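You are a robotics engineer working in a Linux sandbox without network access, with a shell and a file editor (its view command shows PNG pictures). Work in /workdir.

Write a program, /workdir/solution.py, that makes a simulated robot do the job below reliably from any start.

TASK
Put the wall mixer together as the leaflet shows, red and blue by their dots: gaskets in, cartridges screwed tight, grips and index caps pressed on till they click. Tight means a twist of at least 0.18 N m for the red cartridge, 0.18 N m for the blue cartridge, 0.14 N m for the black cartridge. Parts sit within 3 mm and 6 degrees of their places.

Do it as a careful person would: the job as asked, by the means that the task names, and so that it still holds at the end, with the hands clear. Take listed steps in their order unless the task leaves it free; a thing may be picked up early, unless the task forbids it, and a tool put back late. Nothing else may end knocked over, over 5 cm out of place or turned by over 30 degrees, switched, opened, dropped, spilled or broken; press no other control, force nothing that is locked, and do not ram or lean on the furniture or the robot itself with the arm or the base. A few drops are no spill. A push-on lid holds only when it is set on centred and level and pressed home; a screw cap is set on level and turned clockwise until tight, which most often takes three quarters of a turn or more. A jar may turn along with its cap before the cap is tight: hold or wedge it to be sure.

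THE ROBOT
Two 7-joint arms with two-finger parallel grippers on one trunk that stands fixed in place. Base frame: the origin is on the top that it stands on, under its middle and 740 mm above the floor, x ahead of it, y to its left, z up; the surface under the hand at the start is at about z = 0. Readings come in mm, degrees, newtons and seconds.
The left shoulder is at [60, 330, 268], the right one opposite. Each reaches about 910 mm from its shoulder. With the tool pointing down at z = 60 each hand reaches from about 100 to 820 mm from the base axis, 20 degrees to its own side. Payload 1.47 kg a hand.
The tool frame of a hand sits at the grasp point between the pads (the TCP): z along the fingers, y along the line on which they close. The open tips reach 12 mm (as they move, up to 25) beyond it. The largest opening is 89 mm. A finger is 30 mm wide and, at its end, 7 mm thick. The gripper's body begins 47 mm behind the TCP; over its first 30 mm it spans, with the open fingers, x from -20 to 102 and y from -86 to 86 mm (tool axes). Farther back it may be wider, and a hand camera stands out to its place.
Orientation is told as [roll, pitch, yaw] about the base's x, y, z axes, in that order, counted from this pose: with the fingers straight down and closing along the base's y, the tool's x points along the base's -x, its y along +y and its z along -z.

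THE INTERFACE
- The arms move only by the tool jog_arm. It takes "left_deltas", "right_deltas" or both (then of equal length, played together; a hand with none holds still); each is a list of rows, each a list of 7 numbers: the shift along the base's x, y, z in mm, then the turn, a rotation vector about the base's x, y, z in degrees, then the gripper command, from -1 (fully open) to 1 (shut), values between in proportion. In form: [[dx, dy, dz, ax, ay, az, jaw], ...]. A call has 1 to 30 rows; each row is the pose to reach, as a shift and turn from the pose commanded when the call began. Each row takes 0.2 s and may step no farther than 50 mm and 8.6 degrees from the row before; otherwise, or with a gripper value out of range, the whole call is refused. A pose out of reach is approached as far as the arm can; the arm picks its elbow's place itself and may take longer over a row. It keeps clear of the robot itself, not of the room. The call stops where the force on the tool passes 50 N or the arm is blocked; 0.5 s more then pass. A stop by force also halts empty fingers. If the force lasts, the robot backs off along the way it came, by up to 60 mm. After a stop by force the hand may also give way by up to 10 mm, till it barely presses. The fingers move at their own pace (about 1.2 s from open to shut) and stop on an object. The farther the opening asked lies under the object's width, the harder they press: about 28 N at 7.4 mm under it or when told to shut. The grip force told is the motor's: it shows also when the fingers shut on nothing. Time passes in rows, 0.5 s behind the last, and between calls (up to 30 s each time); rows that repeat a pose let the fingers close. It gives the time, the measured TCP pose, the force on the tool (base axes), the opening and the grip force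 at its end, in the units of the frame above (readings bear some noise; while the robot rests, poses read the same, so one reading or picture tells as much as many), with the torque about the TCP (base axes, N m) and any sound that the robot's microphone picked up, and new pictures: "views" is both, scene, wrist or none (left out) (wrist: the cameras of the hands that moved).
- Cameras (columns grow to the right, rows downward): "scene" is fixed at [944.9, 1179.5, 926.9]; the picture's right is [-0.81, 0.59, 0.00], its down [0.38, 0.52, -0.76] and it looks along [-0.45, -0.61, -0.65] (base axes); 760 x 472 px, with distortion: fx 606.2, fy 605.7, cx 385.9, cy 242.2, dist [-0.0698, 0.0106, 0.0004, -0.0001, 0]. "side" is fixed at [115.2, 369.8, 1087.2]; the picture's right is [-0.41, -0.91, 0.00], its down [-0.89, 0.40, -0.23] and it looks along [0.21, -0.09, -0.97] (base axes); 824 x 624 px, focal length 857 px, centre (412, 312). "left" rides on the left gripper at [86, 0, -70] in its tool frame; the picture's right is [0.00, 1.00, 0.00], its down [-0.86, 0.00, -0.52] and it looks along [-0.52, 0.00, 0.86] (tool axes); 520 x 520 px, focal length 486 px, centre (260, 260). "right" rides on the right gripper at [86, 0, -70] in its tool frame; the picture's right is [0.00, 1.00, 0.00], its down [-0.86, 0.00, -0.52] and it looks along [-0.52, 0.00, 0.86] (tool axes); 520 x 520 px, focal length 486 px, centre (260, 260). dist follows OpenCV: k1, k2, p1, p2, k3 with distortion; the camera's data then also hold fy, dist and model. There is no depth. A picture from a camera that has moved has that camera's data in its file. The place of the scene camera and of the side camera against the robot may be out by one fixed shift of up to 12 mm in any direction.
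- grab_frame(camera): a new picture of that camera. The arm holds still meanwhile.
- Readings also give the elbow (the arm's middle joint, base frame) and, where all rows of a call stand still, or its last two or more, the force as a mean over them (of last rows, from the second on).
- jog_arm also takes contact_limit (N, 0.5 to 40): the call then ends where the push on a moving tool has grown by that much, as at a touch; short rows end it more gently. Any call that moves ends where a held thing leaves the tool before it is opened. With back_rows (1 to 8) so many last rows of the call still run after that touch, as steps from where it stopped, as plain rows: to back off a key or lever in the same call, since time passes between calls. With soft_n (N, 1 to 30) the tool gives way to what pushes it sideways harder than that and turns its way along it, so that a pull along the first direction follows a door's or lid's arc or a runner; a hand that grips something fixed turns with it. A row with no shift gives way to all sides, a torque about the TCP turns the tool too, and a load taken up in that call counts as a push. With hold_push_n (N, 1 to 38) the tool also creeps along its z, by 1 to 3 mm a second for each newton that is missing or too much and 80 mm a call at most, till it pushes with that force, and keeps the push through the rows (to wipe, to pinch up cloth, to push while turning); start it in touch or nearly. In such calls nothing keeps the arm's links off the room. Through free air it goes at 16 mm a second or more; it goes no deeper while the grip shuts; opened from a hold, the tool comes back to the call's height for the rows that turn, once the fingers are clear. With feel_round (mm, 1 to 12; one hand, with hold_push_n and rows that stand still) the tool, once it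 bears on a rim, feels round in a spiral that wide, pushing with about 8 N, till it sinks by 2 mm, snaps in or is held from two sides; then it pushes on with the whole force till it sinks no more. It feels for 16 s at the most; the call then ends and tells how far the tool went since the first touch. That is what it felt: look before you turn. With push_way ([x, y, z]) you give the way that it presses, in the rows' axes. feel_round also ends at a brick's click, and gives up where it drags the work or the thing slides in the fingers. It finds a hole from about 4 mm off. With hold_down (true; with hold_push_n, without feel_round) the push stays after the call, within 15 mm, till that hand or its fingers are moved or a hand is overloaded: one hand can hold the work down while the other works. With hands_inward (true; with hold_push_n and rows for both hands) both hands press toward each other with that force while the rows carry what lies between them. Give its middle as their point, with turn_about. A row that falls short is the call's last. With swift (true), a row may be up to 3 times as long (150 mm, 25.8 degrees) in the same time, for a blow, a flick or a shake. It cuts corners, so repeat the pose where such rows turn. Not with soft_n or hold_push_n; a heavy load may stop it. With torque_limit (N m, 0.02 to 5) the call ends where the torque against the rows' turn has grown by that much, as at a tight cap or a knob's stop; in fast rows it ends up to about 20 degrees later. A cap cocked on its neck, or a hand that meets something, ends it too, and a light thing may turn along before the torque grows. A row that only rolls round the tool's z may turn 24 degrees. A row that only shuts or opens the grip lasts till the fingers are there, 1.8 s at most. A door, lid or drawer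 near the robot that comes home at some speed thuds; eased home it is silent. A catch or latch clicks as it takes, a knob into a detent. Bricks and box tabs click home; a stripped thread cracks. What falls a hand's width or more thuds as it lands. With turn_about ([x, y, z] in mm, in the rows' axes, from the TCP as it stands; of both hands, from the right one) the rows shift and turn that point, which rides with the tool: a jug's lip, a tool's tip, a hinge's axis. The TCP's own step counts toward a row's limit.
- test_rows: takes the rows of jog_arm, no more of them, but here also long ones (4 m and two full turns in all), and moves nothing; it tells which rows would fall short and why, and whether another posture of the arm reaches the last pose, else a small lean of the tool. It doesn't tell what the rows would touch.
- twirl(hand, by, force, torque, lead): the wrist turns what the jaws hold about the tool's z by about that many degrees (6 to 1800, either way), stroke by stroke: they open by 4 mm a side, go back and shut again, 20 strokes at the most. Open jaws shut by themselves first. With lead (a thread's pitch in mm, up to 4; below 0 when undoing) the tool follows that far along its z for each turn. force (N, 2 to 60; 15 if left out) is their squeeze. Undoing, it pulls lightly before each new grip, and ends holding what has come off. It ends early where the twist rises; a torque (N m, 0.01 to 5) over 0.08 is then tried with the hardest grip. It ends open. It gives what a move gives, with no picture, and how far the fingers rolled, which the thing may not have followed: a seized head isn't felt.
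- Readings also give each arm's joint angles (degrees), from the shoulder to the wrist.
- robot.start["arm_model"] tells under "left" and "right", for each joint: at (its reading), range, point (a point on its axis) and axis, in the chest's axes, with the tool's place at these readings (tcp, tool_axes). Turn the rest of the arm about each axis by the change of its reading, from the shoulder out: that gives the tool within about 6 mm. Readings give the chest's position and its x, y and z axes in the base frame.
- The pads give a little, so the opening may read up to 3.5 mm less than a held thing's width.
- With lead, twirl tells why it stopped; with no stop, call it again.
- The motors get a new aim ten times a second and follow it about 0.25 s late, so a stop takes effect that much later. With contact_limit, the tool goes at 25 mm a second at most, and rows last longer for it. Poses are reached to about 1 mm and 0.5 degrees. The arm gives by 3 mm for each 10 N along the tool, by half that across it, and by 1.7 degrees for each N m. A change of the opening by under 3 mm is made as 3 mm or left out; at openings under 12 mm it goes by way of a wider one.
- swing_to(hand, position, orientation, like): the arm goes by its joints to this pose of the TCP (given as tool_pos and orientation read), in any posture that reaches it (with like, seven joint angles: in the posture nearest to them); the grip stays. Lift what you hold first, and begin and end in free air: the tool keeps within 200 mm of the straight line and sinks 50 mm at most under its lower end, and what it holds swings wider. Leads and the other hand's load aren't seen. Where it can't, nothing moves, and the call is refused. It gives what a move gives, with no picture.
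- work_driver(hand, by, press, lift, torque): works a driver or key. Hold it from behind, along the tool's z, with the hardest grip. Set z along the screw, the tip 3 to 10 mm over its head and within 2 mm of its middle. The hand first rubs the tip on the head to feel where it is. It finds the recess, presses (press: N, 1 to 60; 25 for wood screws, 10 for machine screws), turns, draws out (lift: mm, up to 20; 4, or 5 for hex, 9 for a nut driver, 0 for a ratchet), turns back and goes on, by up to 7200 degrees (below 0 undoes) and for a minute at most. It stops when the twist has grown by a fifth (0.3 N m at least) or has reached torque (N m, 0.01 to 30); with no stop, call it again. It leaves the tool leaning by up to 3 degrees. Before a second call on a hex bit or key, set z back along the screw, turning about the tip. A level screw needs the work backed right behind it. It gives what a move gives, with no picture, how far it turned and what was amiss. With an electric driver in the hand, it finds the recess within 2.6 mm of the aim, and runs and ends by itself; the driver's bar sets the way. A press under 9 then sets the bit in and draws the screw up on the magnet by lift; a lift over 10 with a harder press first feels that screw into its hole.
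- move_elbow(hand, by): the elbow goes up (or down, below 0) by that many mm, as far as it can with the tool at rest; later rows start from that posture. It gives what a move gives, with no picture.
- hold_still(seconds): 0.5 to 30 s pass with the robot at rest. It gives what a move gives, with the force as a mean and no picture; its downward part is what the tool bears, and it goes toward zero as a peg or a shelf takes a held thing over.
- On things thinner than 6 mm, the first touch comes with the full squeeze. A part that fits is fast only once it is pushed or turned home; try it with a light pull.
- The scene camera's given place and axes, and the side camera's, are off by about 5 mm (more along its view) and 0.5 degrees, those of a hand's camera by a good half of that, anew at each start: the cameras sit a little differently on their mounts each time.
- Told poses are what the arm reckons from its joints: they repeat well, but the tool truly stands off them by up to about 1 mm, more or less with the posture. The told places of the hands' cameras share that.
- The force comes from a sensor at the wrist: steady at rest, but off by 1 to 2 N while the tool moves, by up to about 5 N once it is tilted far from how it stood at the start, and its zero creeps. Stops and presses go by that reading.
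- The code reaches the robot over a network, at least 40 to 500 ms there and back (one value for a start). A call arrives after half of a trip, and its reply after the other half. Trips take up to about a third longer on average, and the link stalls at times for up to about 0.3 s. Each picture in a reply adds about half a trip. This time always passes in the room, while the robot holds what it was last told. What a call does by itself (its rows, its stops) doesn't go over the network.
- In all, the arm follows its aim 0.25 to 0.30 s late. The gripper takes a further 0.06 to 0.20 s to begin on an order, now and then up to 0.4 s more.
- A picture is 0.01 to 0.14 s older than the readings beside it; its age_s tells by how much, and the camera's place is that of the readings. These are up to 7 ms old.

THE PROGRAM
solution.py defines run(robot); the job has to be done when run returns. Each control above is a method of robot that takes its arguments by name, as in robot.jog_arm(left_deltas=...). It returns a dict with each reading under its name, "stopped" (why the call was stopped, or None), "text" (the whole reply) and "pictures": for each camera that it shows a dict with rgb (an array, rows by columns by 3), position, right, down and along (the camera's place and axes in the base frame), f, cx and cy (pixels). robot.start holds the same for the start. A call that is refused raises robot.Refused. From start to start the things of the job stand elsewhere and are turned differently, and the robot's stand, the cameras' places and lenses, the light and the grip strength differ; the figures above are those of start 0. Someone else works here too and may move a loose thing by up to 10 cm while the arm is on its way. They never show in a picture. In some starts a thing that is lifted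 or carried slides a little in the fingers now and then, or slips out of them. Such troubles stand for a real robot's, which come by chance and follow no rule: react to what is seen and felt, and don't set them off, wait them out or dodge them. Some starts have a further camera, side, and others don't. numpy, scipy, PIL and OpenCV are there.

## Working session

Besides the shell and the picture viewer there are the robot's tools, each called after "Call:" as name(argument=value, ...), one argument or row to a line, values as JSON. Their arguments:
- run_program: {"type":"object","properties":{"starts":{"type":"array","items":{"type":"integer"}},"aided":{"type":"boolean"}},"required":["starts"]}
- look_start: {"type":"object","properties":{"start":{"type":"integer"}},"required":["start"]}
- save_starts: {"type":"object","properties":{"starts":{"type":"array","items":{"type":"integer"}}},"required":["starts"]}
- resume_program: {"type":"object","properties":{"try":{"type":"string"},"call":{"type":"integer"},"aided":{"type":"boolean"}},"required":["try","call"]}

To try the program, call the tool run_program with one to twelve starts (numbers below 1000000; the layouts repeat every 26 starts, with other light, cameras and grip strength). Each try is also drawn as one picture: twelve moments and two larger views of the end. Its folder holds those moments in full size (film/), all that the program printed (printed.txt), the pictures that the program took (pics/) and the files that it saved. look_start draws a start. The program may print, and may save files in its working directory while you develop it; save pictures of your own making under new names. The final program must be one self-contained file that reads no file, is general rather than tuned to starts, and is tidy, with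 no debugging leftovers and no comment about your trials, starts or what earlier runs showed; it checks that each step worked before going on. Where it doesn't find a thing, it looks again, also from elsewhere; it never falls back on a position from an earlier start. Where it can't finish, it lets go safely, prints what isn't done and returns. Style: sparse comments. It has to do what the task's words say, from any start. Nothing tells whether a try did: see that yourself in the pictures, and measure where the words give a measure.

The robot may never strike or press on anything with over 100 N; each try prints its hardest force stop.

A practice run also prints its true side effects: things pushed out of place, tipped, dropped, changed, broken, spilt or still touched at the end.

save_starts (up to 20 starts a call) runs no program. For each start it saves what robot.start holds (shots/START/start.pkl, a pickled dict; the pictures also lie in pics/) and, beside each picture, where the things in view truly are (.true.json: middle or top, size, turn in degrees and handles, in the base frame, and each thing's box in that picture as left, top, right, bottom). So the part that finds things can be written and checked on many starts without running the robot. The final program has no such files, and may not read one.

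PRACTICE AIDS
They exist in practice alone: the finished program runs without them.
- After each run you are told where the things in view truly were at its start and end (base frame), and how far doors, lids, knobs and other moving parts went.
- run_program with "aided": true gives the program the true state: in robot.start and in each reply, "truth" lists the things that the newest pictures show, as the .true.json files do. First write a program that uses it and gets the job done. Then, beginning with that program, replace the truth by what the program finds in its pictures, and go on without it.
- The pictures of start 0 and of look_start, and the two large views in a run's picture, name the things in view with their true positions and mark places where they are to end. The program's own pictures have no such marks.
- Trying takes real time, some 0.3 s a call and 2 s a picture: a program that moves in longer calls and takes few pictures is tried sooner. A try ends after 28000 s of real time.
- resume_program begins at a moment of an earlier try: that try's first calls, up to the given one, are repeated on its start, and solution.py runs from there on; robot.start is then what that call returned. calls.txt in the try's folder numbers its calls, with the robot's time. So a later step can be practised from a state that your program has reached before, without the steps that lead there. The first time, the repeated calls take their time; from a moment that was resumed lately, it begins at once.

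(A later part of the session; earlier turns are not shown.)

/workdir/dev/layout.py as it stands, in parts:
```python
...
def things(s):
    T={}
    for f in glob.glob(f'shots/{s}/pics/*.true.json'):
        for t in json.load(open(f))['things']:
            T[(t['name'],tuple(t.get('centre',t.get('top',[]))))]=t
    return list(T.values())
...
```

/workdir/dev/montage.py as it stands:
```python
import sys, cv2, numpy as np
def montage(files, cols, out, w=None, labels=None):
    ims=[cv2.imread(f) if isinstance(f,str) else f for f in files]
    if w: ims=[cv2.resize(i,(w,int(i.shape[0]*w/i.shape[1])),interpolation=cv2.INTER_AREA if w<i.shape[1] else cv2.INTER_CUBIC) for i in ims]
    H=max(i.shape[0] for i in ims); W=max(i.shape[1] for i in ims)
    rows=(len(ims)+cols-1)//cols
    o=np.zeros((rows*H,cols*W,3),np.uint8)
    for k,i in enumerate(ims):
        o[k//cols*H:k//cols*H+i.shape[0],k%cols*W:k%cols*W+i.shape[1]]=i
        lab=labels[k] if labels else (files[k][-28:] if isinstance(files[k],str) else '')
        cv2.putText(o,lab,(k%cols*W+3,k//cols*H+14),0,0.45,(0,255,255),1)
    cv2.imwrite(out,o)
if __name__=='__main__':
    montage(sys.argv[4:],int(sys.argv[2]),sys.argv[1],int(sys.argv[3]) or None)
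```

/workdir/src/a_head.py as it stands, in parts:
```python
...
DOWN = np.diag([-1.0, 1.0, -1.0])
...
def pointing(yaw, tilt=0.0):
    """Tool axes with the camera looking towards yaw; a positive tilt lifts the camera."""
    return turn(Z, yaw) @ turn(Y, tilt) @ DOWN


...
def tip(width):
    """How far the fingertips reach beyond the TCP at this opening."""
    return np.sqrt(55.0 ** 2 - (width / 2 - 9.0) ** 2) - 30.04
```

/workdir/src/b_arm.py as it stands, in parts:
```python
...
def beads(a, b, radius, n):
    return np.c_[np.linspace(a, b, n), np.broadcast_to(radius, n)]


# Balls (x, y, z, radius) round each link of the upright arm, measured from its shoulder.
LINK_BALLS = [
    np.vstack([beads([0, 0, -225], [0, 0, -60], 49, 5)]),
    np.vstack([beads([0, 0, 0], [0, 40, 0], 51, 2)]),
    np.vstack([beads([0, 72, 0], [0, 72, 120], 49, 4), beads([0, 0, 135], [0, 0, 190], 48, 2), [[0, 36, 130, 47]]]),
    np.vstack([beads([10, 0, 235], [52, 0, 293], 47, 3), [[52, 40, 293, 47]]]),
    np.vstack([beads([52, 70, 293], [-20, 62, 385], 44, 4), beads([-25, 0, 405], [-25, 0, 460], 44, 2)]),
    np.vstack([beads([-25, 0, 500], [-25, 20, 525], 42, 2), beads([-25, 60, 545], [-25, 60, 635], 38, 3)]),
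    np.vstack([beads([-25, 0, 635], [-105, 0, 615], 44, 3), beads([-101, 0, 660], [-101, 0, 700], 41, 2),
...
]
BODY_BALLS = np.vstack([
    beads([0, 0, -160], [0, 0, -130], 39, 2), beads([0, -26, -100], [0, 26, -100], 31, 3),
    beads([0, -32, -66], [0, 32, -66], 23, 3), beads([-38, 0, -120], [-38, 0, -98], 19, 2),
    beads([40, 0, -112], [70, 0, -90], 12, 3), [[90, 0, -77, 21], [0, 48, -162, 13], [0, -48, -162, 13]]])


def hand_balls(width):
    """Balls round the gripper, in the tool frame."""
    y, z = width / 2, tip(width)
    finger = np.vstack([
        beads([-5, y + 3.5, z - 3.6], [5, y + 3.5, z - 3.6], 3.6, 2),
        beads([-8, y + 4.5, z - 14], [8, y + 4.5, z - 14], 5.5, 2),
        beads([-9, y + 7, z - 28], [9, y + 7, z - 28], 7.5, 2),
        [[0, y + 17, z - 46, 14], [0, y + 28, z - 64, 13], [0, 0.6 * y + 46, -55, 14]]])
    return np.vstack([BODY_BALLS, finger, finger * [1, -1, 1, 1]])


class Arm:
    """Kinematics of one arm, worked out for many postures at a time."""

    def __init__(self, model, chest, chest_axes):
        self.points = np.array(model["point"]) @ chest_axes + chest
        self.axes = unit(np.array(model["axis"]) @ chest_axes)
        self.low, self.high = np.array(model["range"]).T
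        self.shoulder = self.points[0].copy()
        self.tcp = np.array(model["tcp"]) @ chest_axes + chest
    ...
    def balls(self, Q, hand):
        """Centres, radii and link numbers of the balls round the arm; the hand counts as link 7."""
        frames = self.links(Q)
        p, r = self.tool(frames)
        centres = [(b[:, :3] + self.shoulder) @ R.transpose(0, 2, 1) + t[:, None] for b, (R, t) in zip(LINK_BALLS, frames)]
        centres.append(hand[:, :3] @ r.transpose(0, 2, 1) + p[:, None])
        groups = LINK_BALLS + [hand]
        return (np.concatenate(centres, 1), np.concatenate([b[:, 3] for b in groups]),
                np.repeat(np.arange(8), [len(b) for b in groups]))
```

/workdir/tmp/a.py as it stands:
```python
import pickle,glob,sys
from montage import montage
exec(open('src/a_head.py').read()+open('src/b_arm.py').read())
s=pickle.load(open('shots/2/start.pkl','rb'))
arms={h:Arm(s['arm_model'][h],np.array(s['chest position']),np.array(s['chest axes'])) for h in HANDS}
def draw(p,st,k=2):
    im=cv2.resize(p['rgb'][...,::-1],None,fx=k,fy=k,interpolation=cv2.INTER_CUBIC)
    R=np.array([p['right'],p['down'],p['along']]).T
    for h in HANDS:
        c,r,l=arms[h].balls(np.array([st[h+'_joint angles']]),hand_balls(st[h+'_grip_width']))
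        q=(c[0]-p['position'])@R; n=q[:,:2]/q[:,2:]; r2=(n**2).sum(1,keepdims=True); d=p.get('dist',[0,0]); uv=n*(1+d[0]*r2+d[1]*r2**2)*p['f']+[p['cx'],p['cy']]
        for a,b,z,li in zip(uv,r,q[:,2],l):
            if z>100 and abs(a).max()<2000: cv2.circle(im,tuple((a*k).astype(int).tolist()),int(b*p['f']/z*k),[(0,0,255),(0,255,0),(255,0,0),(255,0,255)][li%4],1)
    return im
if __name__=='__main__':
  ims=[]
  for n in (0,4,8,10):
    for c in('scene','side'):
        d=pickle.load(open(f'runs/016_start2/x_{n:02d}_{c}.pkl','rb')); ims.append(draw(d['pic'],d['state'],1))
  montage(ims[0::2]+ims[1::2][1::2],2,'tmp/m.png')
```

View /workdir/tmp/m.png

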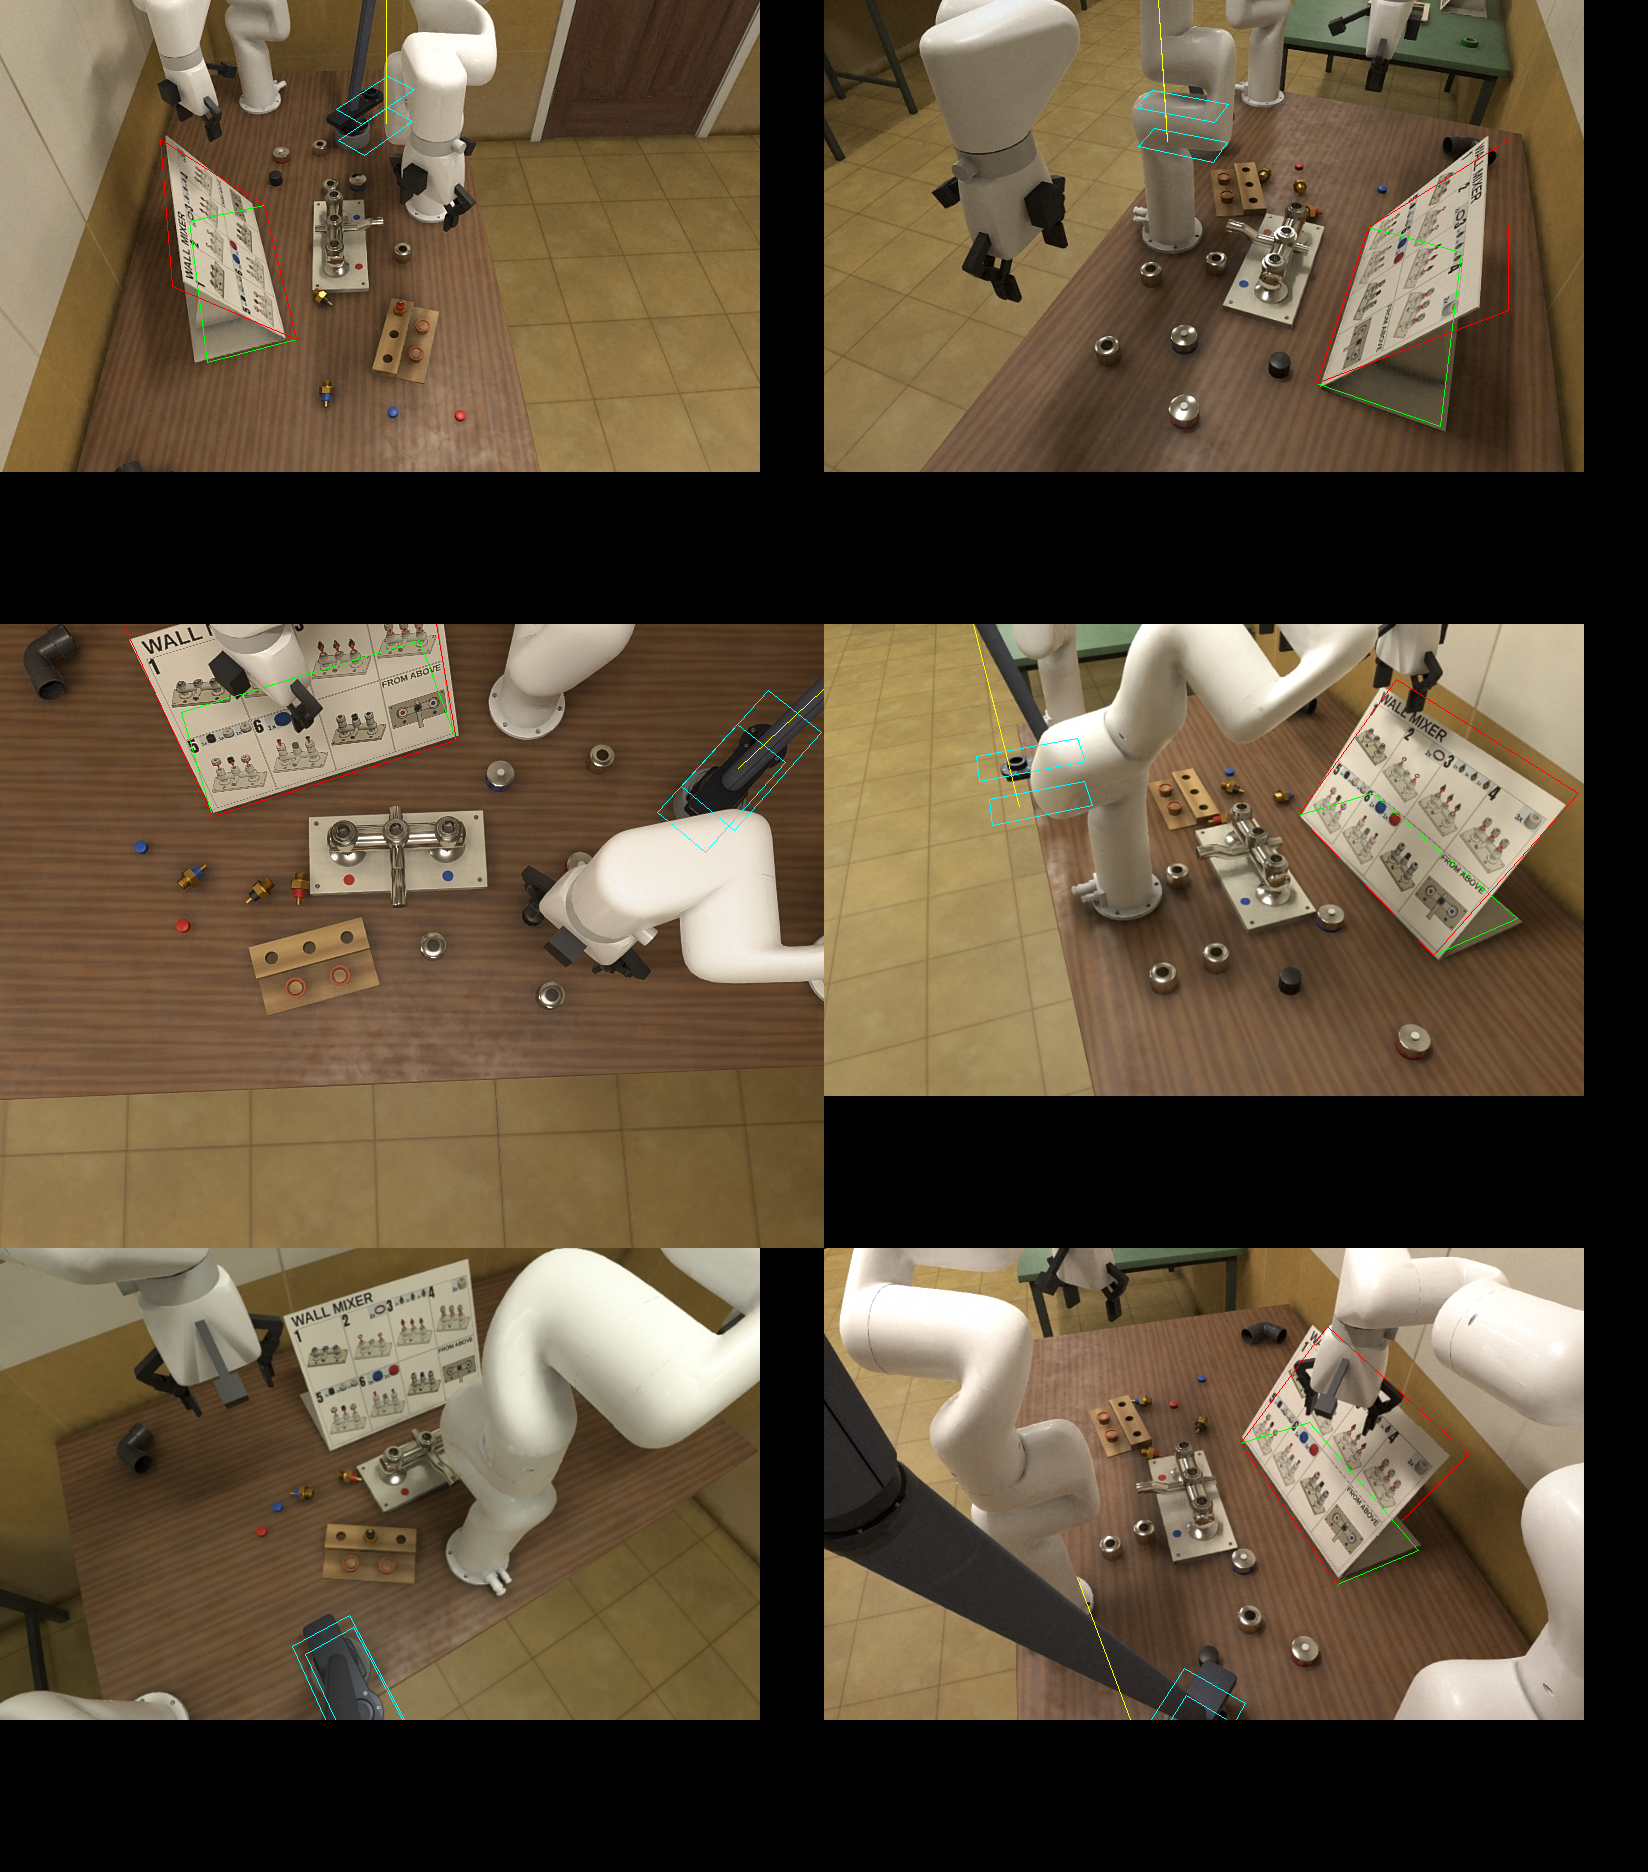

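```bash
cd /workdir && python3 - <<'E'
s=open('src/b_arm.py').read()
s=s.replace("beads([-25, 0, 500], [-25, 20, 525], 42, 2), beads([-25, 60, 545], [-25, 60, 635], 38, 3)","beads([-25, 0, 490], [-25, -25, 520], 40, 2), beads([-25, -52, 550], [-25, -52, 635], 36, 3)")
s=s.replace("round each link of the upright arm,","round each link of the upright right arm,")
s=s.replace("""        centres = [(b[:, :3] + self.shoulder) @ R.transpose(0, 2, 1) + t[:, None] for b, (R, t) in zip(LINK_BALLS, frames)]""","""        centres = [(b[:, :3] * [1, self.sense, 1] + self.shoulder) @ R.transpose(0, 2, 1) + t[:, None]
                   for b, (R, t) in zip(LINK_BALLS, frames)]""")
open('src/b_arm.py','w').write(s)
E
cat > dev/e10.py <<'E'
import pickle,time
def run(robot):
    s=robot.start
    def sw(h,p,R,show=True):
        o=Rotation.from_matrix(R@DOWN).as_euler('xyz',degrees=True)
        r=robot.swing_to(hand=h,position=[float(v) for v in p],orientation=o.tolist())
        print('swing',r['time_s'],p,o.round(2),r[h+'_tool_pos'],r[h+'_orientation'],r[h+'_joint angles'],r['stopped']);return r
    def jog(row,h='left',jaw=-1):
        r=robot.jog_arm(**{h+'_deltas':[row+[jaw]]});print(row,r['time_s'],r[h+'_tool_pos'],r[h+'_orientation']);return r
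    n=[0]
    def snap(r):
        pic=robot.grab_frame(camera='right')['pictures']['right']
        pickle.dump({'pic':pic,'state':{k:v for k,v in r.items() if k!='pictures'}},open(f'x_{n[0]:02d}.pkl','wb'));n[0]+=1
    sw('left',[350.3,100.3,300.3],pointing(150))
    jog([0]*6)
    for i in range(7): jog([.3,0,0,0,0,0])
    for i in range(7): jog([0,0,0,0,.15,0])
    jog([10.3,20.3,-30.3,0,0,0]);jog([10.3,20.3,-30.3,0,0,0]);jog([10.3,20.3,-30.3,0,0,0])
    sw('right',[350,-200,330],pointing(90,-40))
    for yaw,jaw in((180,-1),(90,-1),(90,.3),(270,.3),(180,.3)):
        sw('left',[350,100,170],pointing(yaw)); r=jog([0]*6,jaw=jaw); snap(r)
E
cat src/a_head.py src/b_arm.py dev/e10.py > solution.py
```

```text
(no output)
```

Call:
run_program(
  starts=[1],
  aided=true,
)

```text
start 1: the program ran to its end; ended at 42 s after 35 calls; force stops 0; side effects: none; picture: runs/017_start1/film.png
truly, at the start (base frame, mm): fibre gasket middle [212.0, -53.0, 20.0], turned -90.0 degrees; chrome sleeve middle [156.0, -327.0, 16.0], turned 150.0 degrees; fibre gasket middle [212.0, -123.0, 20.0], turned -90.0 degrees; chrome sleeve middle [68.0, -541.0, 16.0], turned 136.0 degrees; chrome sleeve middle [157.0, -530.0, 16.0], turned -60.0 degrees; red cartridge middle [287.0, -194.0, 15.0], turned 93.0 degrees; red banded grip middle [368.0, -763.0, 15.0], turned 140.0 degrees; red index cap middle [131.0, -5.0, 5.0], turned -22.0 degrees; blue cartridge middle [447.0, -158.0, 13.0], turned 11.0 degrees; blue banded grip middle [370.0, -511.0, 15.0], turned 31.0 degrees; blue index cap middle [374.0, -20.0, 5.0], turned -100.0 degrees; black cartridge middle [353.0, -94.0, 13.0], turned -37.0 degrees; black diverter grip middle [249.0, -609.0,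 14.0], turned 8.0 degrees; wall mixer leaflet middle [570.0, -426.0, 133.0], turned -84.0 degrees; cartridge block middle [238.0, -88.0, 11.0], turned -90.0 degrees; pipe elbow middle [640.0, 210.0, 24.0], turned 120.0 degrees
truly, at the end (base frame, mm): fibre gasket middle [212.0, -53.0, 20.0], turned -90.0 degrees; chrome sleeve middle [156.0, -327.0, 16.0], turned 150.0 degrees; fibre gasket middle [212.0, -123.0, 20.0], turned -90.0 degrees; chrome sleeve middle [68.0, -541.0, 16.0], turned 136.0 degrees; chrome sleeve middle [157.0, -530.0, 16.0], turned -60.0 degrees; red cartridge middle [287.0, -194.0, 15.0], turned 93.0 degrees; red banded grip middle [368.0, -763.0, 15.0], turned 140.0 degrees; red index cap middle [131.0, -5.0, 5.0], turned -22.0 degrees; blue cartridge middle [447.0, -158.0, 13.0], turned 11.0 degrees; blue banded grip middle [370.0, -511.0, 15.0], turned 31.0 degrees; blue index cap middle [374.0, -20.0, 5.0], turned -100.0 degrees; black cartridge middle [353.0, -94.0, 13.0], turned -37.0 degrees; black diverter grip middle [249.0, -609.0, 14.0], turned 8.0 degrees; cartridge block middle [238.0, -88.0, 11.0], turned -90.0 degrees; pipe elbow middle [640.0, 210.0, 24.0], turned 120.0 degrees; wall mixer leaflet middle [570.0, -426.0, 133.0], turned -84.0 degrees
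swing 3.1 [350.3, 100.3, 300.3] [  0.   0. 150.] [350.0, 100.6, 300.3] [-0.1, 0.0, 150.0] [-35.2, -44.1, 53.1, 123.7, 33.8, 87.0, -23.4] None
[0, 0, 0, 0, 0, 0] 4.0 [350.0, 100.1, 300.6] [-0.1, 0.0, 149.8]
[0.3, 0, 0, 0, 0, 0] 4.9 [349.9, 100.2, 300.6] [-0.1, 0.0, 149.9]
[0.3, 0, 0, 0, 0, 0] 5.8 [350.9, 99.7, 300.6] [-0.1, 0.0, 149.8]
[0.3, 0, 0, 0, 0, 0] 6.7 [351.4, 100.6, 300.4] [-0.1, 0.0, 149.9]
[0.3, 0, 0, 0, 0, 0] 7.6 [351.3, 100.5, 300.4] [-0.1, 0.0, 149.9]
[0.3, 0, 0, 0, 0, 0] 8.6 [352.1, 100.1, 300.4] [-0.1, 0.0, 149.8]
[0.3, 0, 0, 0, 0, 0] 9.5 [352.1, 100.2, 300.4] [-0.1, 0.0, 149.9]
[0.3, 0, 0, 0, 0, 0] 10.4 [352.1, 100.2, 300.4] [-0.1, 0.0, 149.8]
[0, 0, 0, 0, 0.15, 0] 11.3 [352.1, 100.2, 300.4] [-0.1, 0.0, 149.9]
[0, 0, 0, 0, 0.15, 0] 12.3 [352.1, 100.2, 300.4] [-0.1, 0.0, 149.9]
[0, 0, 0, 0, 0.15, 0] 13.2 [352.1, 100.1, 300.4] [0.0, -0.5, 149.8]
[0, 0, 0, 0, 0.15, 0] 14.2 [352.2, 100.2, 300.4] [0.0, -0.5, 149.9]
[0, 0, 0, 0, 0.15, 0] 15.1 [352.1, 100.1, 300.4] [0.0, -0.5, 149.8]
[0, 0, 0, 0, 0.15, 0] 16.0 [352.3, 100.2, 300.4] [0.6, -0.9, 149.8]
[0, 0, 0, 0, 0.15, 0] 16.9 [352.3, 100.2, 300.4] [0.6, -0.9, 149.8]
[10.3, 20.3, -30.3, 0, 0, 0] 17.8 [362.2, 120.7, 270.1] [0.7, -0.9, 149.8]
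[10.3, 20.3, -30.3, 0, 0, 0] 18.8 [372.8, 141.5, 239.2] [0.7, -1.0, 149.8]
[10.3, 20.3, -30.3, 0, 0, 0] 19.7 [383.3, 161.2, 210.0] [0.7, -1.0, 149.8]
swing 24.7 [350, -200, 330] [  0. -40.  90.] [350.0, -199.8, 329.9] [0.1, -40.0, 89.9] [-49.1, -44.5, 29.4, 137.7, 55.3, 103.1, 62.5] None
swing 26.3 [350, 100, 170] [  0.   0. 180.] [349.8, 100.0, 169.8] [-0.1, 0.1, -180.0] [-38.1, -45.6, 68.0, 139.2, 45.0, 69.1, 2.4] None
[0, 0, 0, 0, 0, 0] 27.2 [350.0, 100.2, 169.9] [0.0, 0.1, 179.9]
swing 29.6 [350, 100, 170] [ 0.  0. 90.] [350.2, 100.4, 169.2] [0.2, 0.0, 89.9] [19.9, -15.4, 17.9, 142.3, 6.0, 52.7, -56.6] None
[0, 0, 0, 0, 0, 0] 30.6 [350.2, 100.4, 169.7] [0.2, 0.0, 90.1]
swing 31.8 [350, 100, 170] [ 0.  0. 90.] [350.2, 100.4, 169.6] [0.2, 0.0, 90.2] [19.7, -15.5, 18.0, 142.3, 6.1, 52.7, -56.4] None
[0, 0, 0, 0, 0, 0] 33.5 [350.2, 100.4, 169.6] [0.2, 0.0, 90.1]
swing 37.5 [350, 100, 170] [  0.   0. -90.] [349.9, 100.3, 169.6] [-0.1, 0.2, -90.1] [-45.6, -59.4, 69.8, 137.5, 54.9, 80.0, 84.4] None
[0, 0, 0, 0, 0, 0] 38.4 [349.9, 100.1, 169.8] [0.0, 0.2, -90.2]
swing 40.7 [350, 100, 170] [  0.   0. 180.] [349.9, 100.0, 169.5] [-0.1, 0.2, 179.8] [3.6, -18.0, 33.8, 142.4, 12.2, 53.2, 28.5] None
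[0, 0, 0, 0, 0, 0] 41.6 [349.9, 100.1, 169.9] [0.0, 0.2, -179.9]
```

```bash
cd /workdir && cat > tmp/b.py <<'E'
import sys; sys.path.insert(0,'tmp')
from a import *
ims=[]
for n in range(5):
    d=pickle.load(open(f'runs/017_start1/x_{n:02d}.pkl','rb'));st=d['state'];st['right_joint angles']=[0]*7; ims.append(draw(d['pic'],st,1))
montage(ims,3,'tmp/m.png')
E
./py tmp/b.py
```

```text
(no output)
```

View /workdir/tmp/m.png

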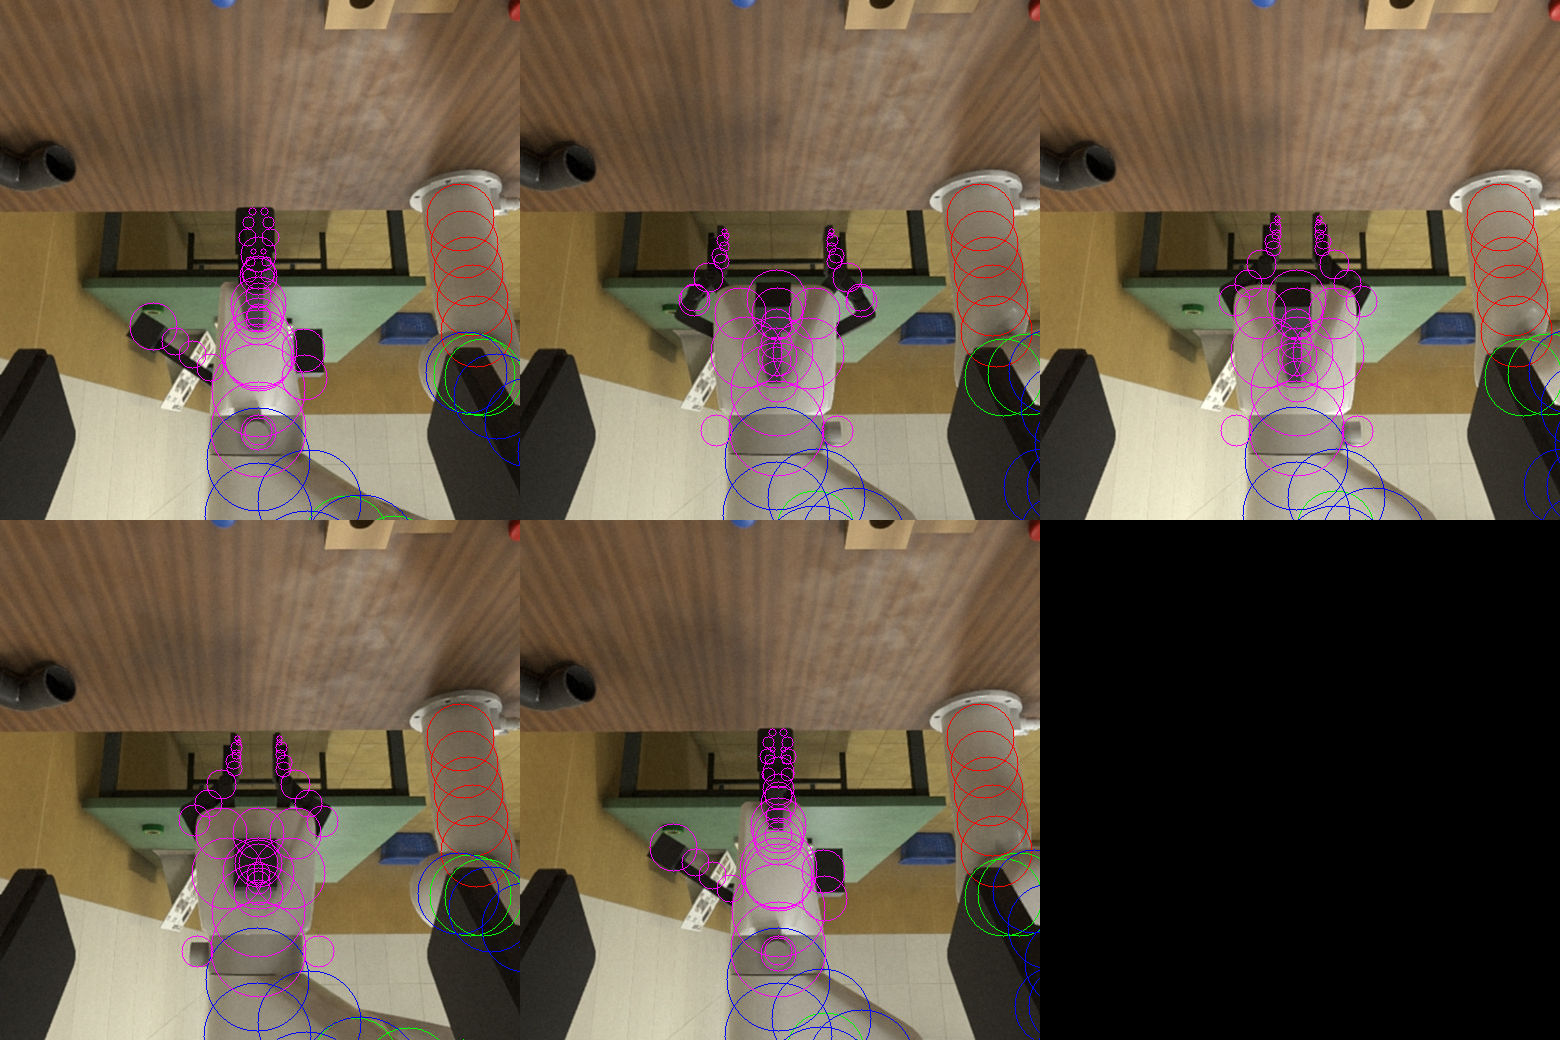

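```bash
cd /workdir && cat > tmp/b.py <<'E'
import sys; sys.path.insert(0,'tmp')
from a import *
ims=[]
for n,ax,off in((4,0,[0,-18,0]),(2,1,[10,0,0]),(1,1,[10,0,0])):
    d=pickle.load(open(f'runs/017_start1/x_{n:02d}.pkl','rb'));st=d['state'];p=d['pic']
    T=Rotation.from_euler('xyz',st['left_orientation'],degrees=True).as_matrix()@DOWN
    print(st['left_grip_width'],(p['position']-st['left_tool_pos'])@T)
    k=4;a=np.arange(-70 if n==4 else -20,110 if n==4 else 100,1/k);z=np.arange(-130,35,1/k);A,Zz=np.meshgrid(a,z);P=np.zeros(A.shape+(3,));P[...,ax]=A;P[...,2]=Zz;P+=np.abs(off)*np.sign((p['position']-st['left_tool_pos'])@T)
    q=(P@T.T+st['left_tool_pos']-p['position'])@np.array([p['right'],p['down'],p['along']]).T;uv=np.float32(q[...,:2]/q[...,2:]*p['f']+259.5)
    im=cv2.remap(np.uint8(255*(p['rgb'][...,::-1]/255)**.6),uv[...,0],uv[...,1],2)
    for v in range(-130,120,10):
        for u in range(-130,120,10): cv2.circle(im,(int((u-a[0])*k),int((v-z[0])*k)),2 if u*v==0 else 1,(0,255,255),-1)
    ims.append(im)
cv2.imwrite('tmp/m.png',np.hstack(ims))
E
./py tmp/b.py
```

```text
31.2 [  -0.96562204  410.8979779  -158.00433327]
31.2 [ 411.19745385    2.37023639 -158.2926907 ]
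88.9 [ 411.19745385    2.36988733 -158.19269131]
```

View /workdir/tmp/m.png

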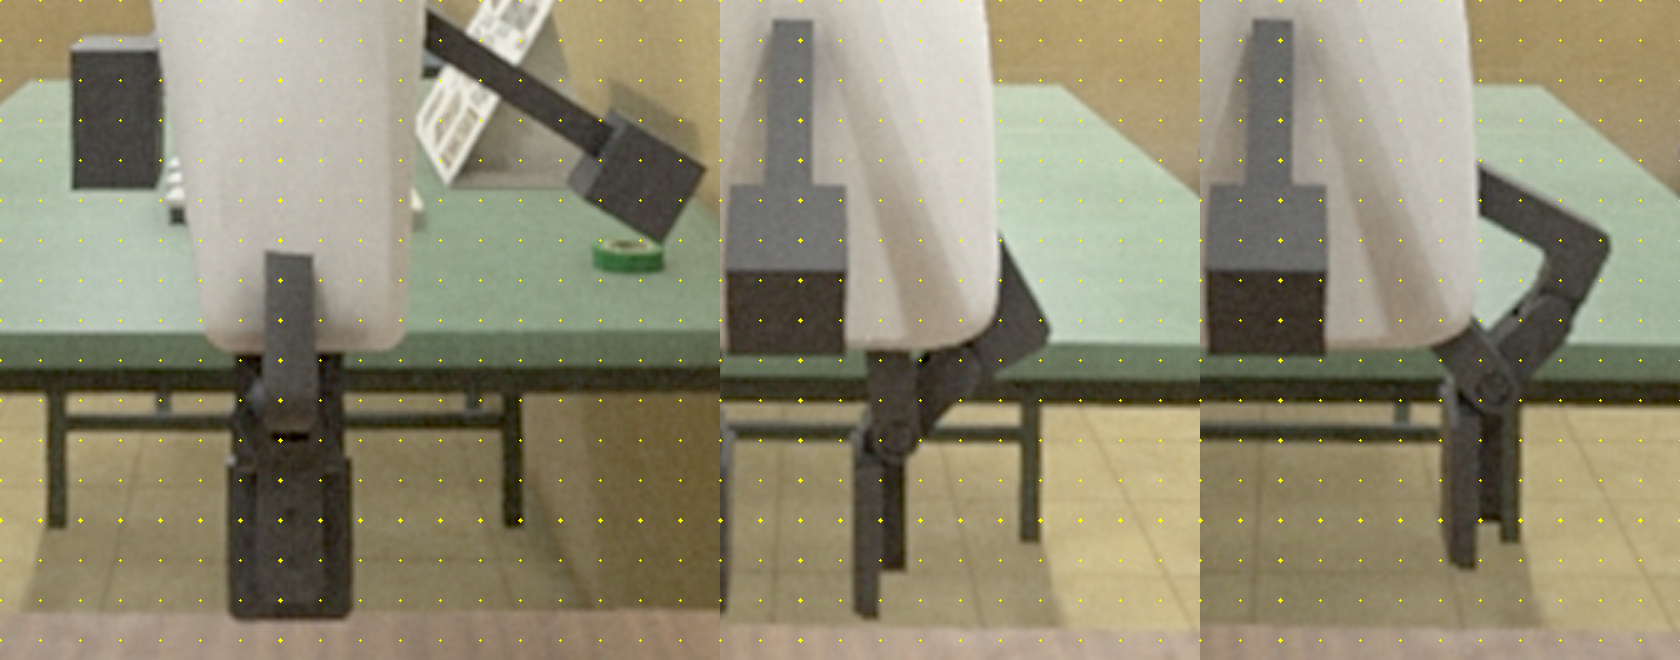

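```bash
cd /workdir && python3 - <<'E'
s=open('src/b_arm.py').read()
a=s.index("BODY_BALLS = ");b=s.index("class Arm")
s=s[:a]+'''BODY_BALLS = np.vstack([
    beads([0, -10, -130], [0, 10, -130], 38, 2), beads([0, -22, -92], [0, 22, -92], 31, 3),
    beads([0, -29, -64], [0, 29, -64], 25, 3), beads([-39, 0, -106], [-39, 0, -94], 21, 2),
    beads([45, 0, -113], [65, 0, -101], 10, 2), beads([0, 48, -162], [0, -48, -162], 13, 2),
    [[87, 0, -85, 21], [0, 0, -160, 39]]])


def finger_balls(width):
    y, z = width / 2, tip(width)
    finger = np.vstack([
        beads([-11.5, y + 3.5, z - 3.5], [11.5, y + 3.5, z - 3.5], 3.6, 4),
        beads([-10, y + 5, z - 15], [10, y + 5, z - 15], [5, 8, 5], 3),
        beads([-10, y + 5, z - 28], [10, y + 5, z - 28], [5, 8, 5], 3),
        [[0, y + 9, z - 44, 14], [0, y + 23, z - 57, 11], [0, 1.34 * y + 34, 1.65 * z - 89, 11]]])
    return np.vstack([finger, finger * [1, -1, 1, 1]])


def hand_balls(width):
    """Balls round the gripper, in the tool frame."""
    return np.vstack([BODY_BALLS, finger_balls(width)])


'''+s[b:]
open('src/b_arm.py','w').write(s)
E
./py - <<'E'
from layout import *
for s in range(16):
    T=[t for t in things(s) if not any(k in t['name'] for k in('leaf','block','elbow'))]
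    y=-330 if s in(1,2,3,6,9,13) else 330
    D=sorted((round(np.hypot(t['centre'][0]-60,t['centre'][1]-y)),round(np.hypot(t['centre'][0]-60,t['centre'][1]+y)),t['name'].split()[-1]) for t in T)
    print(s,[d for d in D if d[0]<215 or d[0]>640])
E
```

```text
0 [(152, 508, 'grip'), (204, 658, 'sleeve'), (643, 1067, 'cap'), (654, 969, 'cartridge')]
1 [(96, 664, 'sleeve'), (211, 871, 'sleeve')]
2 [(139, 621, 'grip'), (154, 506, 'sleeve'), (667, 1038, 'cap'), (673, 1128, 'cap')]
3 [(129, 781, 'sleeve'), (165, 777, 'sleeve'), (183, 492, 'gasket'), (191, 850, 'sleeve')]
4 [(110, 554, 'sleeve'), (203, 482, 'sleeve'), (678, 1042, 'cap')]
5 [(144, 665, 'sleeve'), (213, 650, 'sleeve'), (718, 1058, 'cap')]
6 [(142, 794, 'sleeve'), (184, 498, 'gasket')]
7 [(156, 808, 'sleeve'), (183, 545, 'sleeve'), (680, 1134, 'cap'), (702, 1211, 'cap')]
8 [(113, 612, 'grip'), (706, 1140, 'cap')]
9 [(135, 535, 'gasket'), (137, 795, 'sleeve'), (204, 469, 'gasket'), (207, 823, 'sleeve')]
10 [(187, 740, 'sleeve'), (200, 478, 'grip')]
11 [(130, 593, 'sleeve'), (159, 700, 'sleeve'), (171, 489, 'sleeve'), (641, 1069, 'cap'), (695, 1164, 'cap')]
12 [(145, 617, 'sleeve'), (189, 705, 'sleeve')]
13 [(137, 796, 'sleeve'), (139, 736, 'sleeve'), (160, 521, 'gasket'), (211, 455, 'gasket')]
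14 [(114, 572, 'grip'), (697, 1018, 'cartridge'), (778, 1211, 'cap')]
15 [(169, 742, 'sleeve'), (177, 491, 'sleeve'), (657, 995, 'cap'), (672, 1123, 'cap'), (680, 1069, 'cartridge')]
```

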